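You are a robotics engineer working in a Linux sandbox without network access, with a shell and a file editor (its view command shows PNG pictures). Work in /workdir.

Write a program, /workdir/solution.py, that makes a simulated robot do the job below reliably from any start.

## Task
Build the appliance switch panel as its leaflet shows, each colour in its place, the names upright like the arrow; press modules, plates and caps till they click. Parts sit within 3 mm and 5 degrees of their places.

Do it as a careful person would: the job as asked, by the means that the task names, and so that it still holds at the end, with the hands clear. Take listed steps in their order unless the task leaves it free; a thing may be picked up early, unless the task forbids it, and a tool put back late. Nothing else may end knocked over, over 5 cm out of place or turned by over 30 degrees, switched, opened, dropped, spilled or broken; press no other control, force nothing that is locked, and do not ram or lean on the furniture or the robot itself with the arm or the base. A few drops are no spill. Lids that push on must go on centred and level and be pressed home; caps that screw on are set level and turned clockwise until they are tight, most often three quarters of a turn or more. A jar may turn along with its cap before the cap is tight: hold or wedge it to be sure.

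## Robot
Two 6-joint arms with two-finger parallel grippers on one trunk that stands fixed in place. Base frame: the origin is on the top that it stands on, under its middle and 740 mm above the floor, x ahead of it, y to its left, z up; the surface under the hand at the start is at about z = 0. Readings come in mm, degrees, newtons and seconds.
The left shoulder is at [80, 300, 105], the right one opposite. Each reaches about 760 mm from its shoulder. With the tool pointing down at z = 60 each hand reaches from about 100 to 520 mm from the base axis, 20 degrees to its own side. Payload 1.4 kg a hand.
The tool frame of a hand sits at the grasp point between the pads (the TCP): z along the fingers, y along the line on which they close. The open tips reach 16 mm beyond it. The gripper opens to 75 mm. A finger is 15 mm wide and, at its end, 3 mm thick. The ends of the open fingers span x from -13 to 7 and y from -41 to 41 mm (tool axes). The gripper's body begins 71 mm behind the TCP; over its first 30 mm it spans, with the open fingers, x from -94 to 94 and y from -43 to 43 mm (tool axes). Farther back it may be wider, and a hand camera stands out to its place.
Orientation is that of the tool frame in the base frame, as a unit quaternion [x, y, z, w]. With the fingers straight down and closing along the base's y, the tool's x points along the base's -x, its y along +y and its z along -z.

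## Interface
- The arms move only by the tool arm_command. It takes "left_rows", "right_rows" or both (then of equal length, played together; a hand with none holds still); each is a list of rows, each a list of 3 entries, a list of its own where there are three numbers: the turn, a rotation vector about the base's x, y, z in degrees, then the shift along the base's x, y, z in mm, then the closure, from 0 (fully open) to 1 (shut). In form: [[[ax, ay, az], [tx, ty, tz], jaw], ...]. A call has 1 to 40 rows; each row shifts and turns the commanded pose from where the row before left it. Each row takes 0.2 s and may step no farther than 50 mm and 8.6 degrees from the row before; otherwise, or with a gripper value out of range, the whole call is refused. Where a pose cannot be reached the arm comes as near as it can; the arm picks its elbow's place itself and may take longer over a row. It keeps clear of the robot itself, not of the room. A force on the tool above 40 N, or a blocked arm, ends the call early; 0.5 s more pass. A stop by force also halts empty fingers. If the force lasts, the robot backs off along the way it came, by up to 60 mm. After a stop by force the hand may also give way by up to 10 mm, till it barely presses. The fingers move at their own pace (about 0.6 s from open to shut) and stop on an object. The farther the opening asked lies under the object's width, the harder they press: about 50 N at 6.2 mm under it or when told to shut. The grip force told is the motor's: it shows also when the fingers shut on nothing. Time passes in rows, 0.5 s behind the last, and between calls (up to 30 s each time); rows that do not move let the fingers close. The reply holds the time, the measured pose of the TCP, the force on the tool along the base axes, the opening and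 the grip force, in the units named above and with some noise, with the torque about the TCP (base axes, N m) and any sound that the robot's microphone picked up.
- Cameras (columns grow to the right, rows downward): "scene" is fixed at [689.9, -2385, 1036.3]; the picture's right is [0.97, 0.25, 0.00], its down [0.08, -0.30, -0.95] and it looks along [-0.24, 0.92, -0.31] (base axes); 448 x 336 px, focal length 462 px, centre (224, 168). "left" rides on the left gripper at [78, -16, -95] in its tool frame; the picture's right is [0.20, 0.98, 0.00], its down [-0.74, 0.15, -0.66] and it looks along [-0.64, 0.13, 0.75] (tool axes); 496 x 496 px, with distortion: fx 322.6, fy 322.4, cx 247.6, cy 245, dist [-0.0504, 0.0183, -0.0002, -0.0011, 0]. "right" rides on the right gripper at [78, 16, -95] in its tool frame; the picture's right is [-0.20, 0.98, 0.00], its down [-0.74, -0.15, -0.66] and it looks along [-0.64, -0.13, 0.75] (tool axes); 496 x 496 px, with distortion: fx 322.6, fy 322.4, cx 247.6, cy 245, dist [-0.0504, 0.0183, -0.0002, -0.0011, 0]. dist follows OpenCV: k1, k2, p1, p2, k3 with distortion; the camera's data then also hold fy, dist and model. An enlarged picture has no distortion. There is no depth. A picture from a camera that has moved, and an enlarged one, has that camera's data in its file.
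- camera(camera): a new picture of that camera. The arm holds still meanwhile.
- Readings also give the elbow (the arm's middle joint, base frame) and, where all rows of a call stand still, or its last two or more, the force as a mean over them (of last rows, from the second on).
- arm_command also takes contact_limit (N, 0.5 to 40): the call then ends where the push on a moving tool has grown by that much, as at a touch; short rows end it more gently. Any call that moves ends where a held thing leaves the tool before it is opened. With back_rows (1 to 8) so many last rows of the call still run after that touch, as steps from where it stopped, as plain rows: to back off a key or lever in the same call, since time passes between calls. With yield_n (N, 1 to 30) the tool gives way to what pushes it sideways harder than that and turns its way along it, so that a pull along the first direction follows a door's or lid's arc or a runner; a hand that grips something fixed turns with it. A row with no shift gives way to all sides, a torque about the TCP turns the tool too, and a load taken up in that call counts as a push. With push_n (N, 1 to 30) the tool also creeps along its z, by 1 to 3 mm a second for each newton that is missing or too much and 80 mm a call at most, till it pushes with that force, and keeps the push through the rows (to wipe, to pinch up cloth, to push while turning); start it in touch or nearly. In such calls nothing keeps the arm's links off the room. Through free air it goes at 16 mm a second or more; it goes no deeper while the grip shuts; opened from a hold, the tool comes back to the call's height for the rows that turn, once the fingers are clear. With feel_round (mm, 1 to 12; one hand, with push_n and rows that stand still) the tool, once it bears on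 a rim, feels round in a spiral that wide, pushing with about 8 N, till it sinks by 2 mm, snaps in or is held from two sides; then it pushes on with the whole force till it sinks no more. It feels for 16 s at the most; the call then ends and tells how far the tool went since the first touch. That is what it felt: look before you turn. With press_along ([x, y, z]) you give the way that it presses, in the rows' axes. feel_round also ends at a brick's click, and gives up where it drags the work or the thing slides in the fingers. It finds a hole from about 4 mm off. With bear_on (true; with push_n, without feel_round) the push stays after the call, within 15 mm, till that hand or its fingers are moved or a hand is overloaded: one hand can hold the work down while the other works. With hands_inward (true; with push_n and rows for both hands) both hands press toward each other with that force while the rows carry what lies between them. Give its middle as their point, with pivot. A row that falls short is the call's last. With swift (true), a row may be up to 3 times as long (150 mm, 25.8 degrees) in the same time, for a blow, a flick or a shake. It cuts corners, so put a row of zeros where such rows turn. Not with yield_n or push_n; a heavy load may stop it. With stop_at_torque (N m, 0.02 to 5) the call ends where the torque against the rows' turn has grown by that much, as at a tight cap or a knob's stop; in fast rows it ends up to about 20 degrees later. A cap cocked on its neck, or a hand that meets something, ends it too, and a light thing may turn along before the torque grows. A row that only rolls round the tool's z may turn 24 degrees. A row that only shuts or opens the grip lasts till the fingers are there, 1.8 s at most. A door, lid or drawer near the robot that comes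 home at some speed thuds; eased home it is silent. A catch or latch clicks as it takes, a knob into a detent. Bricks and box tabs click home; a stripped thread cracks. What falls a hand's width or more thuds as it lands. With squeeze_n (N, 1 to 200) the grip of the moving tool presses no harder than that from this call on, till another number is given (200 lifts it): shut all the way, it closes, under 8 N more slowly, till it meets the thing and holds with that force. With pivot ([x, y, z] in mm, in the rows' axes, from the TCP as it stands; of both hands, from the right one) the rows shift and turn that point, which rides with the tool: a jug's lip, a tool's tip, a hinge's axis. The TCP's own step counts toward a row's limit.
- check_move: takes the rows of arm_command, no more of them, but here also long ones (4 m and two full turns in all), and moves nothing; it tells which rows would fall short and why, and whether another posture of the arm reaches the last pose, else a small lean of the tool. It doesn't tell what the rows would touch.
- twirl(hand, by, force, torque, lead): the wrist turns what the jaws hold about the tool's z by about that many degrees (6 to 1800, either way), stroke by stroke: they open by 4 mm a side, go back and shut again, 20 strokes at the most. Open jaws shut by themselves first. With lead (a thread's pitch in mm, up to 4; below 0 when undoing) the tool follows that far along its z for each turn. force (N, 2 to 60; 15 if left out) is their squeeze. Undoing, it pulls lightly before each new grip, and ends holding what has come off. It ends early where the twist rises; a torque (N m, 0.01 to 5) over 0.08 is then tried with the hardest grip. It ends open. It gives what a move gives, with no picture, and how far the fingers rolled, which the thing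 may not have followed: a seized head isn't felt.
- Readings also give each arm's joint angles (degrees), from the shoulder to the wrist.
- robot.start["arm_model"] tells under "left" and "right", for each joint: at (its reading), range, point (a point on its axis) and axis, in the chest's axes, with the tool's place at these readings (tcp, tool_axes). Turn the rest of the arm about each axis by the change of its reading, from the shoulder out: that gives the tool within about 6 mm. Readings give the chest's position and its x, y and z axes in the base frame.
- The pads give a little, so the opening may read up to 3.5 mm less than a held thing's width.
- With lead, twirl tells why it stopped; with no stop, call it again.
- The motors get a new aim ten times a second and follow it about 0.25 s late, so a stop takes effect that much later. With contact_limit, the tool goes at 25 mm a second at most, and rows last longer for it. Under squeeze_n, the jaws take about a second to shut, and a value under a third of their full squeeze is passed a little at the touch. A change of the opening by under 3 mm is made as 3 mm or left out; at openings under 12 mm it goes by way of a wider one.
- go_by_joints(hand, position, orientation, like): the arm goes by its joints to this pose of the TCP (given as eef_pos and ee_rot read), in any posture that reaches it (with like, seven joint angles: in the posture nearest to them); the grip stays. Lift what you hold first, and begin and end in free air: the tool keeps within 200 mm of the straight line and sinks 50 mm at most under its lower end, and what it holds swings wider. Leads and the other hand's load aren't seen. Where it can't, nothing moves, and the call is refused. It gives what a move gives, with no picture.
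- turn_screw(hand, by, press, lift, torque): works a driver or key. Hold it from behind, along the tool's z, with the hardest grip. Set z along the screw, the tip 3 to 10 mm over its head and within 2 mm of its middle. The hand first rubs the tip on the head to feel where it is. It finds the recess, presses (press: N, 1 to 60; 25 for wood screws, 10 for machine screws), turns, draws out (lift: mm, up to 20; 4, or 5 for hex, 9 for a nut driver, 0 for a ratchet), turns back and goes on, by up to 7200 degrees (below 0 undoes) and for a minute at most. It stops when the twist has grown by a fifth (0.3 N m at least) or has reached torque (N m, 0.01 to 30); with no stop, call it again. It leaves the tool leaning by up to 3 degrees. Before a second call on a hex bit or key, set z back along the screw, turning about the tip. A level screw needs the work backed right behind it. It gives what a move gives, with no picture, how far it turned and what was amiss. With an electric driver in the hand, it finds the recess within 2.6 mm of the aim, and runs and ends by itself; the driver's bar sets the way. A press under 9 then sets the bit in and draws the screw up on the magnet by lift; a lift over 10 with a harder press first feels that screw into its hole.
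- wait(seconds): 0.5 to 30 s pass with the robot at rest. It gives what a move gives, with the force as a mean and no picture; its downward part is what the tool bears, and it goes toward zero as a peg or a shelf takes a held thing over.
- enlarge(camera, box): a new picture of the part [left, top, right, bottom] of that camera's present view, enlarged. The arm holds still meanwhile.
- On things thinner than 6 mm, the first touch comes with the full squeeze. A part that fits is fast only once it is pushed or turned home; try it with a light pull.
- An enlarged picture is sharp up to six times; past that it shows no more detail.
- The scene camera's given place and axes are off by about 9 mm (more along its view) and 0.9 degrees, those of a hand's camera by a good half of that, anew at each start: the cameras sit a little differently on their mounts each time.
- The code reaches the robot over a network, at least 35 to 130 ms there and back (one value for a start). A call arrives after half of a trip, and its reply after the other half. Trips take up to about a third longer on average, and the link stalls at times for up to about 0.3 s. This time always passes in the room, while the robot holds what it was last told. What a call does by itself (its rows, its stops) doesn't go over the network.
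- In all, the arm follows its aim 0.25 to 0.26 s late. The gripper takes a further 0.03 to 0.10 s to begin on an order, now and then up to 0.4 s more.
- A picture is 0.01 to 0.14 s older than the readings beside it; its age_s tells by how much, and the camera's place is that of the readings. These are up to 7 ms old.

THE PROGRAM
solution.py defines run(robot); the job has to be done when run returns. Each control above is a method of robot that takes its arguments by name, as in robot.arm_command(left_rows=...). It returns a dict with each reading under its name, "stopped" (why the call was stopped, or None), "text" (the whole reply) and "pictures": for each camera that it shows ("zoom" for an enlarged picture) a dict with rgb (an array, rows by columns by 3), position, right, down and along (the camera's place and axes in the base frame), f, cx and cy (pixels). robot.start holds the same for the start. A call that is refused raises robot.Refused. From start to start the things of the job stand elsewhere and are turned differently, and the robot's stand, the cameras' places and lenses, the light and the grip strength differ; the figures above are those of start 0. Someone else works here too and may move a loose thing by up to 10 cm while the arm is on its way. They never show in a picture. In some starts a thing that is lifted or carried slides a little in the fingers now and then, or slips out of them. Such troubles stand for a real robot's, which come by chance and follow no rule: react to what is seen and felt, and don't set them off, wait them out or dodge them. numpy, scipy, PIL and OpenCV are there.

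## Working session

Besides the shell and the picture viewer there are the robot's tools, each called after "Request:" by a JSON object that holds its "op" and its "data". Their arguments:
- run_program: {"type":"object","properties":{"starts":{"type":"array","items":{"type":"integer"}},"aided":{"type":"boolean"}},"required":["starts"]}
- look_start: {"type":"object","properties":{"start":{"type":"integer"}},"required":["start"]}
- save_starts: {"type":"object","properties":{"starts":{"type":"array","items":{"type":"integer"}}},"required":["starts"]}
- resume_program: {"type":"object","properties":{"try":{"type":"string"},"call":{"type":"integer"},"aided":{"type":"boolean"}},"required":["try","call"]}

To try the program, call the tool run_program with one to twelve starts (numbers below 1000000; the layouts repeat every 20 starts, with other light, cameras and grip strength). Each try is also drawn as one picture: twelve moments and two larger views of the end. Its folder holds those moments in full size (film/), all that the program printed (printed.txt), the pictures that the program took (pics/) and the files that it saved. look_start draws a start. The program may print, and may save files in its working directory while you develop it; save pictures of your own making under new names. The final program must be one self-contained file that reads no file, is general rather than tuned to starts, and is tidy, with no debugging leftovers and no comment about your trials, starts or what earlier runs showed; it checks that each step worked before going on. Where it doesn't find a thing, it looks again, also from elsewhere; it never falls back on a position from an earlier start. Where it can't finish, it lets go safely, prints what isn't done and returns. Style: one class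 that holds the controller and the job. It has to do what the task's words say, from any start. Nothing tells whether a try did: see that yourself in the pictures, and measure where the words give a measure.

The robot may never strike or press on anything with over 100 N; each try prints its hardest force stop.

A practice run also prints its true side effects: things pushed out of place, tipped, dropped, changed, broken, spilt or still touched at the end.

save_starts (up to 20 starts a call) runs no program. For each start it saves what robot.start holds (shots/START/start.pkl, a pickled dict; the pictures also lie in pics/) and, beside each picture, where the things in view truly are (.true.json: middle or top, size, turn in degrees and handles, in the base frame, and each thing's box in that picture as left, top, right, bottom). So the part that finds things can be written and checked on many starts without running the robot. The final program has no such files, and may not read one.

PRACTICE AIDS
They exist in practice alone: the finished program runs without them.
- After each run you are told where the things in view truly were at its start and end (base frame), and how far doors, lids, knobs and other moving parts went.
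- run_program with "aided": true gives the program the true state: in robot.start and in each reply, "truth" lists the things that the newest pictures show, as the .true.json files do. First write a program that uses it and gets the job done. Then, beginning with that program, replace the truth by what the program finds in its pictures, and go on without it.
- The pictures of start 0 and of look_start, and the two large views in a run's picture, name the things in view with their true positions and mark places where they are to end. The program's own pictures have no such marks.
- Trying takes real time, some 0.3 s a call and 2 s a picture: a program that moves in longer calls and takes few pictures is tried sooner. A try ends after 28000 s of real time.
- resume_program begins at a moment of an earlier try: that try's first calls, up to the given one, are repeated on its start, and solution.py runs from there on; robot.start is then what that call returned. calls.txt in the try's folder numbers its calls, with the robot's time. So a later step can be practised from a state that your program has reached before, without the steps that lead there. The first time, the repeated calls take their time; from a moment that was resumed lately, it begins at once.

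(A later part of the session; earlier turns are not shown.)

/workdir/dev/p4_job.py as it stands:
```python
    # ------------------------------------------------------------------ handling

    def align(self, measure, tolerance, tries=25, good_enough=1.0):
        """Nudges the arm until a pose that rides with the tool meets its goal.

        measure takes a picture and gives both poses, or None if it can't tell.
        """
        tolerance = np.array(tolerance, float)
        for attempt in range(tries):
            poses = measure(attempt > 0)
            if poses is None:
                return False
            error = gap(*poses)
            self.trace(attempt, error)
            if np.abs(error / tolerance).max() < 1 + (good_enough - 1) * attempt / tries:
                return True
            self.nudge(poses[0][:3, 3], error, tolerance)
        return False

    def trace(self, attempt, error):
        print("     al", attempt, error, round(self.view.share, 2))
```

```bash
cd /workdir && cat dev/build.sh && wc -l dev/*.py && cat dev/p1_model.py
```

```text
#!/bin/bash
cd /workdir/dev
if [ -z "$1" ]; then cat p1_model.py p2_arm.py p3_see.py p4_job.py > ../solution.py
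else cat p1_model.py p2_arm.py p3_see.py p4_job.py debug.py $1 > ../solution.py; fi
python3 -c "import ast;ast.parse(open('/workdir/solution.py').read())"
   13 dev/a3.py
   13 dev/a3b.py
   63 dev/ba.py
   13 dev/ba2.py
   35 dev/base.py
   26 dev/debug.py
   19 dev/e1.py
   34 dev/e2.py
   10 dev/e3.py
   23 dev/e4.py
   13 dev/e5.py
   30 dev/fing.py
   38 dev/fing2.py
   60 dev/geo.py
   47 dev/k2.py
   35 dev/kin.py
   19 dev/kinb.py
   17 dev/mont.py
  398 dev/p1_model.py
  212 dev/p2_arm.py
   79 dev/p3_see.py
   22 dev/p4_job.py
   24 dev/t1.py
   96 dev/vis.py
 1339 total
"""Builds the appliance switch panel with the right arm, guided by its hand camera.

The arm's readings are too coarse for the fits of this kit, so every picture is matched against
an edge model of the kit. That gives the hand's true pose, and the joints are nudged until the
part stands over its place.

Poses are 4 x 4 matrices in mm. Unless said otherwise they are in the kit's frame: origin on the
table under the panel's middle, y along the panel's arrow, z up. A part's own frame lies in the
middle of its underside.
"""
import itertools
from types import SimpleNamespace

import cv2
import numpy as np
from scipy.spatial import ConvexHull
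from scipy.spatial.transform import Rotation

# Dimensions of the kit (mm).
BOARD_TOP, RAIL_TOP, RACK_TOP, TILE_TOP, BOX_TOP, PIN_TOP = 12.0, 20.0, 26.0, 34.1, 65.8, 72.0
SWITCH_ROW, FUSE_ROW = 40.0, -40.0
WINDOWS = (-42.0, -14.0, 14.0, 42.0)
RACK_HOLES = ((-165.0, -9.0), (-165.0, 27.0), (-165.0, 63.0), (-165.0, 99.0))
FRAME_HIGH, PLATE_HIGH, CAP_HIGH, FUSE_HIGH = 7.0, 12.0, 16.0, 25.0
FLANGE_LOW, FLANGE_TOP, MODULE_HIGH = 22.3, 30.2, 38.0

# The gripper, in the tool's frame.
FINGER_TIP, FINGER_HALF, FULL_OPENING = 16.0, 6.0, 75.0


def pose(turn=np.eye(3), at=(0, 0, 0)):
    matrix = np.eye(4)
    matrix[:3, :3], matrix[:3, 3] = turn, at
    return matrix


def shift(x=0.0, y=0.0, z=0.0):
    return pose(at=(x, y, z))


def spin(axis, degrees):
    return pose(Rotation.from_euler(axis, degrees, degrees=True).as_matrix())


def inverse(matrix):
    return pose(matrix[:3, :3].T, -matrix[:3, :3].T @ matrix[:3, 3])


def carry(matrix, points):
    return np.asarray(points, float) @ matrix[:3, :3].T + matrix[:3, 3]


def from_twist(twist):
    """The pose of a shift (mm) and a rotation vector (degrees)."""
    return pose(Rotation.from_rotvec(twist[3:], degrees=True).as_matrix(), twist[:3])


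def to_twist(matrix):
    return np.r_[matrix[:3, 3], Rotation.from_matrix(matrix[:3, :3]).as_rotvec(degrees=True)]


def gap(now, goal):
    """The shift and turn that take one pose to another, along the axes both are given in."""
    return to_twist(pose(goal[:3, :3] @ now[:3, :3].T, goal[:3, 3] - now[:3, 3]))


def squared(matrix):
    """The rotation nearest to a rounded one."""
    left, _, right = np.linalg.svd(np.asarray(matrix, float))
    return left @ right


def heading(matrix):
    return np.degrees(np.arctan2(matrix[1, 0], matrix[0, 0]))


def lean(matrix):
    return np.degrees(np.arccos(np.clip(matrix[2, 2], -1, 1)))


def levelled(matrix):
    return shift(*matrix[:3, 3]) @ spin("z", heading(matrix))


def pointing_down(yaw, pitch):
    """The tool looking along the heading yaw, its fingers leaning forward by pitch."""
    return spin("z", yaw) @ spin("y", 180 - pitch)


# A shape is a list of edge points, of upright cylinders and of convex solids that hide what lies
# behind them. An edge point is its place, its direction, the normals of the two faces that meet
# there, and the radius by which the edge is rounded.

def new_shape(step=1.5):
    return SimpleNamespace(edges=[], posts=[], solids=[], corners=[], step=step)


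def add_edge(shape, start, end, face_a=(0, 0, 0), face_b=(0, 0, 0), radius=0.0):
    start, end = np.array(start, float), np.array(end, float)
    length = np.linalg.norm(end - start)
    way, margin = (end - start) / length, min(1.0, 0.3 * length)
    for along in np.linspace(margin, length - margin, max(2, int(length / shape.step))):
        shape.edges.append([*(start + along * way), *way, *face_a, *face_b, radius])


def add_rectangle(shape, x, y, wide, deep, z, up=1, outward=1, radius=0.0):
    corners = [(x + a * wide / 2, y + b * deep / 2, z) for a, b in ((-1, -1), (1, -1), (1, 1), (-1, 1))]
    for k, side in enumerate(((0, -1, 0), (1, 0, 0), (0, 1, 0), (-1, 0, 0))):
        add_edge(shape, corners[k], corners[(k + 1) % 4], np.multiply(side, outward), (0, 0, up), radius)


def add_ring(shape, x, y, radius, z):
    for angle in np.linspace(0, 2 * np.pi, max(20, int(2 * np.pi * radius / shape.step)), endpoint=False):
        c, s = np.cos(angle), np.sin(angle)
        shape.edges.append([x + radius * c, y + radius * s, z, -s, c, 0, *[0] * 7])


def add_solid(shape, corners):
    shape.solids.append(np.unique(ConvexHull(corners).equations.round(5), axis=0))
    shape.corners.extend(corners)


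def add_block(shape, x, y, wide, deep, low, high):
    add_solid(shape, list(itertools.product((x - wide / 2, x + wide / 2), (y - deep / 2, y + deep / 2), (low, high))))


def add_outline(shape, x, y, wide, deep, low, high, radius=0.0):
    add_rectangle(shape, x, y, wide, deep, high, 1, 1, radius)
    add_rectangle(shape, x, y, wide, deep, low, -1, 1, radius)
    for a, b in itertools.product((-1, 1), repeat=2):
        corner = x + a * wide / 2, y + b * deep / 2
        add_edge(shape, (*corner, low), (*corner, high), (a, 0, 0), (0, b, 0), radius)


def add_box(shape, x, y, wide, deep, low, high, radius=0.0):
    add_outline(shape, x, y, wide, deep, low, high, radius)
    add_block(shape, x, y, wide, deep, low, high)


def add_post(shape, x, y, radius, low, high):
    shape.posts.append((x, y, radius, low, high))
    angles = np.linspace(0, 2 * np.pi, 12, endpoint=False)
    add_solid(shape, [(x + radius * np.cos(a), y + radius * np.sin(a), z) for a in angles for z in (low, high)])


def finished(shape):
    shape.edges, shape.corners = np.array(shape.edges, float).reshape(-1, 13), np.array(shape.corners, float)
    return shape


def board_shape():
    shape = new_shape(3.0)
    add_box(shape, 0, 0, 740, 250, 0, BOARD_TOP)
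    for x in (-350, -220, 220, 350):
        add_box(shape, x, 45.8, 8, 143.6, BOARD_TOP, RAIL_TOP)
    add_box(shape, -165, 45.1, 24.2, 140.3, BOARD_TOP, RACK_TOP)
    return finished(shape)


def panel_shape():
    shape = new_shape(2.0)
    add_box(shape, 0, 0, 230, 190, BOARD_TOP, TILE_TOP, 0.8)
    add_rectangle(shape, -95.1, 60.4, 26.1, 40.5, TILE_TOP)
    for y in (SWITCH_ROW, FUSE_ROW):
        add_outline(shape, 0, y, 146, 52, TILE_TOP, BOX_TOP, 0.5)
        add_rectangle(shape, 0, y, 116, 44, BOX_TOP, 1, -1, 0.5)
        for side in (-1, 1):
            add_block(shape, 0, y + 24 * side, 146, 4, TILE_TOP, BOX_TOP)
            add_block(shape, 65.5 * side, y, 15, 52, TILE_TOP, BOX_TOP)
            add_post(shape, 65 * side, y, 2.4, BOX_TOP, BOX_TOP + 3)
    return finished(shape)


def grid_shape(high, window_deep, underside, radius):
    """A frame or a front plate: a slab with four windows whose walls end at the underside."""
    shape = new_shape(2.0)
    add_outline(shape, 0, 0, 146, 52, 0, high, radius)
    for x in WINDOWS:
        add_rectangle(shape, x, 0, 21.9, window_deep, high, 1, -1, radius)
        add_rectangle(shape, x, 0, 21.9, window_deep, underside, -1, -1, radius)
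    for side in (-1, 1):
        add_block(shape, 0, side * (52 + window_deep) / 4, 146, (52 - window_deep) / 2, 0, high)
        add_block(shape, 63 * side, 0, 20, 52, 0, high)
        if underside == 0:
            add_ring(shape, 65 * side, 0, 2.6, high)
    for x in (-28, 0, 28):
        add_block(shape, x, 0, 6, 52, underside, high)
    return finished(shape)


def module_shape(has_hole):
    shape = new_shape(1.2)
    add_box(shape, 0, 0, 21, 32, 0, FLANGE_LOW, 1.6)
    add_box(shape, 0, 0, 26, 42, FLANGE_LOW, FLANGE_TOP, 0.3)
    if has_hole:
        add_box(shape, 0, 0, 20.6, 29.8, FLANGE_TOP, MODULE_HIGH, 0.3)
        add_ring(shape, 0, 0, 3.6, MODULE_HIGH)
    else:
        add_box(shape, 0, 0, 20.9, 29.9, FLANGE_TOP, MODULE_HIGH + 0.6, 1.5)
    return finished(shape)


def round_shape(radius, high, chamfer):
    shape = new_shape(0.8)
    add_post(shape, 0, 0, radius, 0, high - chamfer)
    add_ring(shape, 0, 0, radius, 0)
    add_ring(shape, 0, 0, radius, high - chamfer)
    return finished(shape)


def gripper_shape(opening):
    shape = new_shape(1.0)
    for side in (-1, 1):
        def at(x, y, z):
            return x, side * (opening / 2 + y), z
        for start, end in (((-6, 0, 15.5), (-47.1, 2.4, -30)), ((5, 0.5, 16), (-5, 0.5, 16)),
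                           ((6, 3.1, 15), (5.5, 8.2, -11.3)), ((5.5, 8.2, -11.3), (5.5, 19.4, -38)),
                           ((6, 0, 15), (7.6, 2.2, -38)), ((6, 0.3, 16), (6, 2.8, 16))):
            add_edge(shape, at(*start), at(*end))
        knee = [at(x, y, -11.3) for x in (7.5, -31) for y in (0.5, 8.8)]
        add_solid(shape, knee + [at(x, y, 16.6) for x in (6.6, -6.6) for y in (-0.4, 3.6)])
        add_solid(shape, knee + [at(x, y, -64) for x in (9, -80) for y in (2, 32)])
    add_block(shape, -30, 0, 110, 180, -110, -58)
    return finished(shape)


SHAPES = {
    "board": board_shape(),
    "panel": panel_shape(),
    "frame": grid_shape(FRAME_HIGH, 32.9, 0, 0.4),
    "plate": grid_shape(PLATE_HIGH, 31.5, PLATE_HIGH - 3, 0.2),
    "switch": module_shape(False),
    "holder": module_shape(True),
    "fuse": round_shape(3.1, FUSE_HIGH, 0.5),
    "cap": round_shape(7.3, CAP_HIGH, 1.5),
}


def edge_points(shape, eye):
    """A shape's edges from an eye in its frame: sharp places, places as drawn, and directions."""
    edges = shape.edges
    sharp, way, face_a, face_b, radius = np.split(edges, (3, 6, 9, 12), axis=1)
    ray, both = eye - sharp, face_a + face_b
    rim = np.cross(way, ray)
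    rim *= np.sign((rim * both).sum(1, keepdims=True)) / np.maximum(np.linalg.norm(rim, axis=1, keepdims=True), 1e-9)
    crease = ((ray * face_a).sum(1) > 0) & ((ray * face_b).sum(1) > 0)
    drawn = sharp + radius * (np.where(crease[:, None], both * np.sqrt(0.5), rim) - both)
    for x, y, size, low, high in shape.posts:
        toward = np.arctan2(eye[1] - y, eye[0] - x)
        aside = np.arccos(size / max(np.hypot(eye[0] - x, eye[1] - y), size))
        side = np.array([(x + size * np.cos(toward + s * aside), y + size * np.sin(toward + s * aside), z)
                         for s in (-1, 1) for z in np.arange(low + 0.6, high, shape.step)])
        sharp, drawn = np.vstack([sharp, side]), np.vstack([drawn, side])
        way = np.vstack([way, np.tile((0, 0, 1.0), (len(side), 1))])
    return sharp, drawn, way


def hidden_by(shape, eye, points):
    """Which points a shape's solids hide from an eye, all in the shape's frame."""
    hidden = np.zeros(len(points), bool)
    low, high = shape.corners.min(0), shape.corners.max(0)
    ray = np.where(np.abs(eye - points) < 1e-9, 1e-9, eye - points)
    a, b = (low - points) / ray, (high - points) / ray
    near = np.nonzero(np.maximum(np.minimum(a, b).max(1), 0) <= np.minimum(np.maximum(a, b).min(1), 1))[0]
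    for planes in shape.solids if len(near) else ():
        outside = points[near] @ planes[:, :3].T + planes[:, 3] + 0.25
        rate = ray[near] @ planes[:, :3].T
        cross = -outside / np.where(np.abs(rate) < 1e-9, 1e-9, rate)
        hidden[near] |= np.where(rate < 0, cross, 0).max(1) < np.where(rate >= 0, cross, 1).min(1)
    return hidden


def sample(image, pixels):
    """The image's values at an array of sub-pixel places."""
    flat = pixels.reshape(-1, 2).astype(np.float32)
    grid = np.vstack([flat, np.zeros((-len(flat) % 2048, 2), np.float32)]).reshape(-1, 2048, 2)
    values = cv2.remap(image, grid, None, cv2.INTER_LINEAR, borderMode=cv2.BORDER_REPLICATE)
    return values.reshape(grid.shape[0] * 2048, -1)[:len(flat)].reshape(*pixels.shape[:-1], -1)


def make_view(picture):
    """A picture without distortion, with its gradients and the camera's pose as read."""
    rgb = np.ascontiguousarray(picture["rgb"])
    focal = np.array([picture["f"], picture.get("fy", picture["f"])], float)
    centre = np.array([picture["cx"], picture["cy"]], float) - 0.5
    if picture.get("dist") is not None:
        lens = np.array([[focal[0], 0, centre[0]], [0, focal[1], centre[1]], [0, 0, 1]])
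        maps = cv2.initUndistortRectifyMap(lens, np.array(picture["dist"], float), None, lens,
                                           rgb.shape[1::-1], cv2.CV_32FC1)
        rgb = cv2.remap(rgb, *maps, cv2.INTER_CUBIC, borderMode=cv2.BORDER_REPLICATE)
    smooth = cv2.GaussianBlur(rgb.astype(np.float32), (0, 0), 0.8)
    axes = np.array([picture["right"], picture["down"], picture["along"]], float).T
    return SimpleNamespace(
        rgb=rgb, smooth=smooth, focal=focal, centre=centre, size=np.array(rgb.shape[1::-1]),
        dx=cv2.Sobel(smooth, cv2.CV_32F, 1, 0, scale=1 / 8), dy=cv2.Sobel(smooth, cv2.CV_32F, 0, 1, scale=1 / 8),
        light=cv2.GaussianBlur(smooth.mean(2), (0, 0), 2.0) + 25, read=pose(squared(axes), picture["position"]),
        camera=None, strengths=None)


def project(view, points):
    """The pixels of points given in the camera's frame."""
    return points[..., :2] / np.maximum(points[..., 2:], 1.0) * view.focal + view.centre


def image_edges(view, points, ways):
    """The pixels and unit normals of edge points given in the camera's frame."""
    pixels = project(view, points)
    along = project(view, points + 0.1 * ways) - pixels
    along /= np.maximum(np.linalg.norm(along, axis=-1, keepdims=True), 1e-9)
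    return pixels, np.stack([-along[..., 1], along[..., 0]], axis=-1)


def nearest_edges(view, pixels, normals, reach):
    """How far along its normal each pixel finds an edge of its own direction, and how clearly."""
    offsets = np.arange(-reach - 1, reach + 1.01, 0.5)
    along = np.c_[normals[:, 1], -normals[:, 0]]
    line = pixels[:, None] + offsets[:, None] * normals[:, None]
    band = line[:, :, None] + np.array([-1.5, 0, 1.5])[:, None] * along[:, None, None]
    dx, dy, light = sample(view.dx, band).mean(2), sample(view.dy, band).mean(2), sample(view.light, pixels)
    across = np.linalg.norm(dx * normals[:, None, :1] + dy * normals[:, None, 1:], axis=2) / light
    askew = np.linalg.norm(dx * along[:, None, :1] + dy * along[:, None, 1:], axis=2) / light
    inner = across[:, 1:-1]
    peak = (inner >= across[:, :-2]) & (inner > across[:, 2:]) & (inner > 0.012) & (inner > 1.6 * askew[:, 1:-1])
    merit = np.where(peak, np.sqrt(inner) * np.exp(-0.5 * (offsets[1:-1] / (0.7 * reach)) ** 2), 0)
    row, best = np.arange(len(pixels)), merit.argmax(1) + 1
    before, top, after = across[row, best - 1], across[row, best], across[row, best + 1]
    distance = offsets[best] + 0.25 * (before - after) / np.minimum(before - 2 * top + after, -1e-9)
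    found = merit.max(1) > 0
    return np.where(found, distance, 0), np.where(found, np.minimum(top / 0.05, 1), 0)


def fit_edges(view, points, ways, start, expected, spread, reaches):
    """The pose in the camera's frame at which edge points lie on the picture's edges.

    The expected pose holds it with the given spread along and about its own axes. Returns the
    pose and the share of the points that found their edge.
    """
    fitted, prior, share = start, np.diag(1 / np.square(spread, dtype=float)), 0.0
    zoom = max(1.0, view.focal[0] / 400) ** 0.6
    for reach in reaches if len(points) >= 8 else ():
        seen = carry(fitted, points)
        pixels, normals = image_edges(view, seen, ways @ fitted[:3, :3].T)
        distance, weight = nearest_edges(view, pixels, normals, round(reach * zoom))
        scaled = normals * view.focal / seen[:, 2:]
        pull = np.c_[scaled, -(scaled * seen[:, :2]).sum(1) / seen[:, 2]] @ fitted[:3, :3]
        rates = np.c_[pull, np.radians(np.cross(points, pull))]
        strayed, step = to_twist(inverse(expected) @ fitted), np.zeros(6)
        for width in (0.6, 0.25, 0.25, 0.25):
            trust = 0.3 * weight / (1 + ((distance - rates @ step) / (width * reach * zoom)) ** 2) ** 2 / zoom ** 2
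            step = np.linalg.solve(rates.T @ (rates * trust[:, None]) + prior,
                                   rates.T @ (trust * distance) - prior @ strayed)
        fitted = fitted @ from_twist(step)
        share = float(np.mean(weight * np.exp(-0.5 * ((distance - rates @ step) / zoom) ** 2)))
    return fitted, share


def edge_support(view, pixels, normals):
    """How strongly the picture has an edge of the right direction at or beside each pixel (0 to 1)."""
    if view.strengths is None:
        layers = []
        for angle in np.arange(8) * np.pi / 8:
            c, s = np.cos(angle), np.sin(angle)
            across = np.linalg.norm(c * view.dx + s * view.dy, axis=2)
            askew = np.linalg.norm(c * view.dy - s * view.dx, axis=2)
            strength = np.clip((across - 1.5 * askew) / view.light / 0.07, 0, 1).astype(np.float32)
            layers.append(cv2.GaussianBlur(strength, (0, 0), 1.2))
        view.strengths = np.array(layers)
    layer = np.rint(np.arctan2(normals[..., 1], normals[..., 0]) * 8 / np.pi).astype(int) % 8
    x, y = np.rint(pixels[..., 0]).astype(int), np.rint(pixels[..., 1]).astype(int)
    inside = (x >= 0) & (x < view.size[0]) & (y >= 0) & (y < view.size[1])
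    return view.strengths[layer, np.where(inside, y, 0), np.where(inside, x, 0)] * inside


def best_apart(scores, places, apart, count):
    """The indices of the best scores whose places lie at least so far apart."""
    scores, chosen = scores.astype(float), []
    while len(chosen) < count and scores.max() > 0:
        chosen.append(int(scores.argmax()))
        scores[np.linalg.norm(places - places[chosen[-1]], axis=1) < apart] = 0
    return chosen


def fit_from_afar(view, points, ways, expected, spread, reach, starts=4):
    """Like fit_edges, for edges that may lie up to reach pixels from where they are expected."""
    if len(points) < 8:
        return expected, 0.0
    few = slice(None, None, max(1, len(points) // 400))
    seen = carry(expected, points[few])
    pixels, normals = image_edges(view, seen, ways[few] @ expected[:3, :3].T)
    slides = np.array(list(itertools.product(np.arange(-reach, reach + 1, 2.0), repeat=2)))
    scores = edge_support(view, pixels + slides[:, None], normals[None]).mean(1)
    depth = 1 / np.mean(1 / seen[:, 2])
    tries = [fit_edges(view, points[few], ways[few], shift(*(slides[k] * depth / view.focal)) @ expected,
                       expected, spread, (10, 8, 6, 4, 3) if reach > 20 else (6, 4, 3))
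             for k in best_apart(scores, slides, 7, starts)]
    best = max(tries, key=lambda found: found[1])[0] if tries else expected
    return fit_edges(view, points, ways, best, expected, spread, (4, 3, 2))
```

```bash
cd /workdir && cat dev/p2_arm.py dev/p3_see.py dev/p4_job.py dev/debug.py dev/t1.py
```

```text
class PanelBuilder:
    """The right arm's controller and the job."""

    def __init__(self, robot):
        self.robot = robot
        self.reply = robot.start
        self.sounds = ""

        model = robot.start["arm_model"]["right"]
        self.joint_numbers = [k for k, axis in enumerate(model["axis"]) if np.any(axis)]
        chest = pose(squared(np.array(robot.start["chest axes"]).T), robot.start["chest position"])
        axes = np.array(model["axis"], float)[self.joint_numbers] @ chest[:3, :3].T
        self.joint_axes = axes / np.linalg.norm(axes, axis=1, keepdims=True)
        self.joint_points = carry(chest, np.array(model["point"])[self.joint_numbers])
        self.joint_zero = np.array(model["at"], float)[self.joint_numbers]
        self.joint_range = np.array(model["range"], float)[self.joint_numbers]
        self.tool_zero = chest @ pose(squared(np.array(model["tool_axes"]).T), model["tcp"])

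        self.joints = self.read_joints()        # as read
        self.offsets = np.zeros(6)              # true angles less the read ones
        self.aim = self.forward(self.joints)    # the commanded pose, base frame
        self.lag = np.tile((0.55, 0.95, 0.7, 0.8, 0.7, 0.65), (2, 1))  # friction, each way
        self.jaw = 0.0

        self.kit = np.eye(4)                    # the kit in the base frame
        self.view = make_view(robot.start["pictures"]["right"])
        self.mount = inverse(self.read_tool()) @ self.view.read     # the camera in the tool's frame
        self.things = []
        self.held, self.grip = None, None       # the part in the hand, and its pose in the tool's frame

    # ------------------------------------------------------------------ kinematics

    def read_tool(self):
        return pose(Rotation.from_quat(self.reply["right_ee_rot"]).as_matrix(), self.reply["right_eef_pos"])

    def read_joints(self):
        """The joint angles, made finer than they are told by the tool's pose."""
        angles = np.array(self.reply["right_joint angles"], float)[self.joint_numbers]
        tool, rates = self.forward(angles), self.jacobian(angles)
        weights = np.r_[[10.0] * 3, [14.0] * 3]
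        system = np.vstack([rates * weights[:, None], 14 * np.eye(6)])
        wanted = np.r_[gap(tool, self.read_tool()) * weights, np.zeros(6)]
        return angles + np.linalg.lstsq(system, wanted, rcond=None)[0]

    def links(self, angles):
        """The motion of each link from the model's posture, from the shoulder out."""
        turns = Rotation.from_rotvec(self.joint_axes * (angles - self.joint_zero)[:, None], degrees=True).as_matrix()
        steps = [pose(turn, point - turn @ point) for turn, point in zip(turns, self.joint_points)]
        return list(itertools.accumulate(steps, np.matmul))

    def forward(self, angles):
        return self.links(angles)[-1] @ self.tool_zero

    def jacobian(self, angles, point=None):
        """The shift of a point on the tool (the TCP by default) and the turn for a degree of each joint."""
        links = self.links(angles)
        point = (links[-1] @ self.tool_zero)[:3, 3] if point is None else point
        axes = np.array([link[:3, :3] @ axis for link, axis in zip(links, self.joint_axes)])
        places = np.array([carry(link, place) for link, place in zip(links, self.joint_points)])
        return np.c_[np.radians(np.cross(axes, point - places)), axes].T

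    def solve(self, goal, angles):
        """The joint angles near the given ones for a tool pose in the base frame, or None."""
        angles = np.array(angles, float)
        for _ in range(40):
            error = gap(self.forward(angles), goal)
            if np.abs(error).max() < 0.005:
                return angles
            rates = self.jacobian(angles)
            step = np.linalg.solve(rates.T @ rates + 1e-4 * np.eye(6), rates.T @ error)
            angles += step / max(1.0, np.abs(step).max() / 20)
            angles[2] = max(angles[2], 15.0)
        return None

    def posture(self, tool, margin=1.5):
        """The readings at which the tool truly has this pose, or None if the arm can't take it."""
        goal = self.kit @ tool
        bearing = np.degrees(np.arctan2(*(goal[:2, 3] - self.joint_points[0, :2])[::-1]))
        roll = (bearing - heading(goal)) % 360 - 180
        angles = self.solve(goal, (bearing, 20, 85, 65, 90, roll))
        if angles is None:
            return None
        angles -= self.offsets
        inside = (angles > self.joint_range[:, 0] + margin) & (angles < self.joint_range[:, 1] - margin)
        return angles if inside.all() and angles[2] > 20 + 2 * margin else None

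    def easy_posture(self, tool):
        """Like posture, but the tool leans outward as far as it must to get to its place."""
        outward = inverse(self.kit)[:3, :3] @ np.r_[(self.kit @ tool)[:2, 3] - self.joint_points[0, :2], 0]
        hinge = np.cross(outward, (0, 0, 1)) / np.linalg.norm(outward)
        for tilt in range(0, 61, 2):
            angles = self.posture(pose(from_twist(np.r_[0, 0, 0, hinge * tilt])[:3, :3] @ tool[:3, :3], tool[:3, 3]), 3)
            if angles is not None:
                return angles
        raise RuntimeError("a place is out of the arm's reach")

    def tool_at(self, angles):
        return inverse(self.kit) @ self.forward(angles + self.offsets)

    @property
    def tool(self):
        return self.tool_at(self.joints)

    @property
    def opening(self):
        return self.reply["right_gripper_width"]

    # ------------------------------------------------------------------ motion

    def take_reply(self, reply):
        self.reply = reply
        self.joints = self.read_joints()
        self.sounds += reply["text"]

    def play(self, postures, **options):
        """Commands one posture a row, putting in more rows where a step would be too long."""
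        rows = []
        for angles in postures:
            goal = self.forward(angles)
            step = gap(self.aim, goal)
            count = int(max(np.linalg.norm(step[:3]) / 45, np.linalg.norm(step[3:]) / 8)) + 1
            rows += [[(step[3:] / count).tolist(), (step[:3] / count).tolist(), self.jaw]] * count
            self.aim = goal
        for first in range(0, len(rows), 40):
            self.take_reply(self.robot.arm_command(right_rows=rows[first:first + 40], **options))
            if self.reply["stopped"] or "out of reach" in self.reply["text"]:
                self.regain_aim()
                return False
        return True

    def regain_aim(self):
        """After a call that was cut short, the command is where the arm has got to."""
        self.aim = self.forward(self.joints)

    def lead(self, step):
        """What the command has to add to a step of the joints to overcome their friction."""
        return np.where(step > 0, self.lag[0], -self.lag[1]) * (step != 0)

    def follow(self, postures, pace=25.0):
        """Goes through the postures at so many mm a row, with the joints' friction made up for."""
        path = [self.joints]
        for goal in postures:
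            start, step = path[-1], gap(self.forward(path[-1]), self.forward(goal))
            count = int(max(np.linalg.norm(step[:3]) / pace, np.abs(goal - start).max() / 7)) + 1
            path += [start + (goal - start) * k / count for k in range(1, count + 1)]
        aims = []
        for before, angles in zip(path, path[1:]):
            step = angles - before
            aims.append(angles + 0.7 * self.lead(step) * np.minimum(np.abs(step) / 0.15, 1))
        return self.play(aims + [aims[-1], path[-1]])

    def straight(self, tool, pace=12.0):
        """Moves the tool along a straight line to a pose."""
        start = self.tool
        step = gap(start, tool)
        count = int(np.linalg.norm(step[:3]) / 12) + 1
        stops = [pose(from_twist(step * k / count)[:3, :3] @ start[:3, :3], start[:3, 3] + step[:3] * k / count)
                 for k in range(1, count + 1)]
        postures = [self.posture(stop) for stop in stops]
        return self.follow([self.easy_posture(stop) if angles is None else angles
                            for stop, angles in zip(stops, postures)], pace)

    def travel(self, tool, height):
        """Rises to a height, swings across to above a pose and comes down to it."""
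        def raised(low):
            return shift(z=max(0.0, height - low[2, 3])) @ low

        def column(low):
            rise = raised(low)[2, 3] - low[2, 3]
            return [self.easy_posture(shift(z=z) @ low) for z in np.linspace(0, rise, int(rise / 20) + 2)[1:]]

        up, down = column(self.tool), column(tool)[::-1]
        across = []
        for share in np.linspace(0, 1, int(np.abs(down[0] - up[-1]).max() / 6) + 2)[1:-1]:
            between = self.tool_at(up[-1] + share * (down[0] - up[-1]))
            between[2, 3] = (1 - share) * raised(self.tool)[2, 3] + share * raised(tool)[2, 3]
            across.append(self.easy_posture(between))
        goal = self.posture(tool)
        return self.follow(up + across + down + [self.easy_posture(tool) if goal is None else goal], 30.0)

    def nudge(self, point, error, tolerance):
        """Lessens the error of a point on the tool with a short pulse of a few joints.

        A joint sticks and then slips by a scattered amount, so only the joints move whose gain
        outweighs their scatter. The pulses' strength is learnt from how far they went.
        """
        turn = np.kron(np.eye(2), self.kit[:3, :3].T)
        rates = turn @ self.jacobian(self.joints + self.offsets, carry(self.kit, point)) / tolerance[:, None]
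        wanted, best, step = error / tolerance, np.inf, np.zeros(6)
        for moving in itertools.product((False, True), repeat=6):
            used = rates[:, moving]
            sizes = (used ** 2).sum(0)
            part = np.linalg.solve(used.T @ used + np.diag(0.005 * sizes + 1e-6), used.T @ wanted)
            scatter = np.minimum(0.05 + 0.35 * np.abs(part), 0.16)
            cost = ((wanted - used @ part) ** 2).sum() + 0.6 * (sizes * scatter ** 2).sum()
            if any(moving) and cost < best:
                best, step = cost, np.zeros(6)
                step[list(moving)] = part
        before = self.joints
        self.play([before + step + self.lead(step)] * 2 + [before + step] * 2)
        short = np.abs(step) - (self.joints - before) * np.sign(step)
        for k in np.nonzero(step)[0]:
            stuck = short[k] > 0.8 * abs(step[k])
            change = max(0.12, 0.5 * short[k]) if stuck else 0.5 * short[k]
            way = int(step[k] < 0)
            self.lag[way, k] = np.clip(self.lag[way, k] + np.clip(change, -0.25, 0.25), 0.1, 2.5)

    def set_opening(self, opening, **options):
        self.jaw = float(np.clip(1 - opening / FULL_OPENING, 0, 1))
        self.play([self.joints] * (6 if options else 3), **options)

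    # ------------------------------------------------------------------ seeing

    def add_thing(self, kind, place, colour=None):
        thing = SimpleNamespace(kind=kind, shape=SHAPES[kind], pose=place, colour=colour, placed=False)
        self.things.append(thing)
        return thing

    def visible_edges(self, view, things, far=430.0):
        """The edge points of things that nothing hides in a view, and their directions."""
        eye, tool = view.camera[:3, 3], view.camera @ inverse(self.mount)
        parts = []
        for thing in things:
            sharp, drawn, ways = edge_points(thing.shape, carry(inverse(thing.pose), eye))
            parts.append(np.c_[carry(thing.pose, sharp), carry(thing.pose, drawn), ways @ thing.pose[:3, :3].T])
        edges = np.vstack(parts)
        seen = carry(inverse(view.camera), edges[:, :3])
        pixels = project(view, seen)
        edges = edges[(seen[:, 2] > 30) & (seen[:, 2] < far) & (pixels > 5).all(1) & (pixels < view.size - 6).all(1)]
        hiders = [(gripper_shape(self.opening), tool)] + [(thing.shape, thing.pose) for thing in self.things]
        for shape, place in hiders:
            back = inverse(place)
            edges = edges[~hidden_by(shape, carry(back, eye), carry(back, edges[:, :3]))]
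        return edges[:, 3:6], edges[:, 6:]

    def calibrate_mount(self, view):
        """Finds the camera's true place on the hand from the fingers in a picture."""
        _, points, ways = edge_points(gripper_shape(self.opening), self.mount[:3, 3])
        told = inverse(self.mount)
        fits = [fit_from_afar(view, points, ways, shift(z=depth) @ told, (7, 7, 7, 0.4, 0.4, 0.4), 40, 2)
                for depth in (-14, -7, 0, 7, 14)]
        fitted, share = max(fits, key=lambda found: found[1])
        if share > 0.6:
            self.mount = inverse(fitted)
        return share > 0.6

    def take_view(self):
        self.view = make_view(self.robot.camera(camera="right")["pictures"]["right"])
        self.view.camera = self.tool @ self.mount
        if self.held:
            self.held.pose = self.tool @ self.grip
        return self.view

    def fit_camera(self, view, things, reach, spread):
        """The camera's pose from the things in a view, and the share of their edges that agrees."""
        pivot = view.camera @ inverse(self.mount)
        points, ways = self.visible_edges(view, things)
        fitted, share = fit_from_afar(view, carry(inverse(pivot), points), ways @ pivot[:3, :3],
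                                      inverse(self.mount), spread, reach)
        return pivot @ inverse(fitted), share if len(points) > 60 else 0.0

    def look(self, without=None, settled=False):
        """Takes a picture and learns from it where the hand truly is."""
        view = self.take_view()
        things = [thing for thing in self.things if thing is not self.held and thing is not without]
        searches = ((4, (1, 1, 1, 0.4, 0.4, 0.4)), (16, (3, 3, 3, 1, 1, 1)), (44, (8, 8, 8, 3, 3, 3)))
        for reach, spread in searches[0 if settled else 1:]:
            camera, view.share = self.fit_camera(view, things, reach, spread)
            if view.share > 0.55:
                break
        angles = self.solve(self.kit @ camera @ inverse(self.mount), self.joints + self.offsets)
        if view.share < 0.4 or angles is None:
            return False
        view.camera, self.offsets = camera, angles - self.joints
        if self.held:
            self.held.pose = self.tool @ self.grip
        return True

    def fit_thing(self, thing, spread, reach=0, view=None):
        """A thing's pose in a view, near where it is believed to be, and the share of edges that agrees."""
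        view = view or self.view
        points, ways = self.visible_edges(view, [thing])
        points, ways = carry(inverse(thing.pose), points), ways @ thing.pose[:3, :3]
        expected = inverse(view.camera) @ thing.pose
        if reach:
            fitted, share = fit_from_afar(view, points, ways, expected, spread, reach)
        else:
            fitted, share = fit_edges(view, points, ways, expected, expected, spread, (4, 3, 2, 2))
        return view.camera @ fitted, share

    # ------------------------------------------------------------------ handling

    def align(self, measure, tolerance, tries=25, good_enough=1.0):
        """Nudges the arm until a pose that rides with the tool meets its goal.

        measure takes a picture and gives both poses, or None if it can't tell.
        """
        tolerance = np.array(tolerance, float)
        for attempt in range(tries):
            poses = measure(attempt > 0)
            if poses is None:
                return False
            error = gap(*poses)
            self.trace(attempt, error)
            if np.abs(error / tolerance).max() < 1 + (good_enough - 1) * attempt / tries:
                return True
            self.nudge(poses[0][:3, 3], error, tolerance)
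        return False

    def trace(self, attempt, error):
        print("     al", attempt, error, round(self.view.share, 2))


import time,pickle
np.set_printoptions(precision=2,suppress=True,linewidth=220)
class Dev(PanelBuilder):
    nv=0;nc=0
    def take_reply(self,reply):
        super().take_reply(reply);self.nc+=1
        x=[l for l in reply['text'].split('\n') if not l.startswith(('left_','right_','chest','clock','right joints allow'))]
        if x or reply['stopped']: print('   !!',self.nc,reply['clock'],reply['stopped'],x)
    def take_view(self):
        self.nc+=1;self.nv+=1
        return super().take_view()
    def overlay(self,name,view=None,k=2):
        v=view or self.view;im=cv2.resize(v.rgb[...,::-1],None,fx=k,fy=k,interpolation=cv2.INTER_CUBIC)
        for things,c in (([t for t in self.things if t is not self.held],(0,255,0)),([self.held] if self.held else [],(255,0,255))):
            if things:
                P,_=self.visible_edges(v,things)
                for x,y in ((project(v,carry(inverse(v.camera),P))+.5)*k).astype(int): im[y-1:y+1,x]=c
        cv2.imwrite(f'o{self.nc:04d}_{name}.jpg',im[::-1,::-1],[1,92])
    def nominal(self):
        self.kit=shift(357,-279,0)@spin('z',-45)
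        a=self.add_thing;a('board',np.eye(4));a('panel',np.eye(4))
        for y in (4,90): a('frame',shift(-285,y,20));a('plate',shift(285,y,20))
        for k in range(4):
            a('holder',shift(-160-60*k,-85,12));a('switch',shift(160+60*k,-85,12),('yellow','blue','red','green')[k])
            a('cap',shift(163.4,-22+43*k,12));a('fuse',shift(*RACK_HOLES[k],15.2),('black','red','red','black')[k])
def run(robot):
    b=Dev(robot);b.nominal()
    m=b.mount;print(b.calibrate_mount(b.view),to_twist(inverse(m)@b.mount))
    b.travel(shift(0,-20,150)@pointing_down(60,10),150);t=time.process_time()
    print(b.look(),b.view.share,b.offsets,time.process_time()-t);b.overlay('a')
    for P,yaw,pitch in (((0,40,110),0,10),((-285,90,70),0,10),((-300,-85,80),90,10),((300,-85,90),0,22),((0,-40,115),90,10)):
        goal=shift(*P)@pointing_down(yaw,pitch)
        b.travel(goal,125);t=time.process_time();o=b.offsets;T=b.tool
        print(b.look(),b.view.share,b.offsets,'jump',gap(T,b.tool),time.process_time()-t);b.overlay('b')
        tip=shift(z=30)
        def measure(settled):
            return (b.tool@tip,goal@tip) if b.look(settled=settled) else None
        print(b.align(measure,(.3,.3,1.5,1,1,.6)),b.lag.ravel())
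    # stiffness test on the board
    goal=shift(-60,-110,12+16+8)@pointing_down(50,8);b.jaw=1.
    goal=shift(0,-84,34+16+6)@pointing_down(50,8)
    b.travel(goal,120);b.align(measure,(1,1,1.5,1,1,1))
    K=np.array([80,80,80,10,10,10])*np.pi/180*1000
    q0=b.joints.copy();J=b.jacobian(q0+b.offsets,carry(b.kit@b.tool,(0,0,16)))
    q0[1]+=6/-J[2,1]
    for F in (0,5,10,15,20,25,30,34,20,10,0):
        q=q0+(J[:3].T@np.array([0,0,-F]))*180/np.pi/K
        b.play([q]*4);b.look();print(F,'F',b.reply['right_mean force'],b.reply['right_wrist_torque'],'cmd-q',q-b.joints,'off',b.offsets,'true',gap(goal@shift(z=16),b.tool@shift(z=16)))
    b.straight(shift(z=30)@goal)
```

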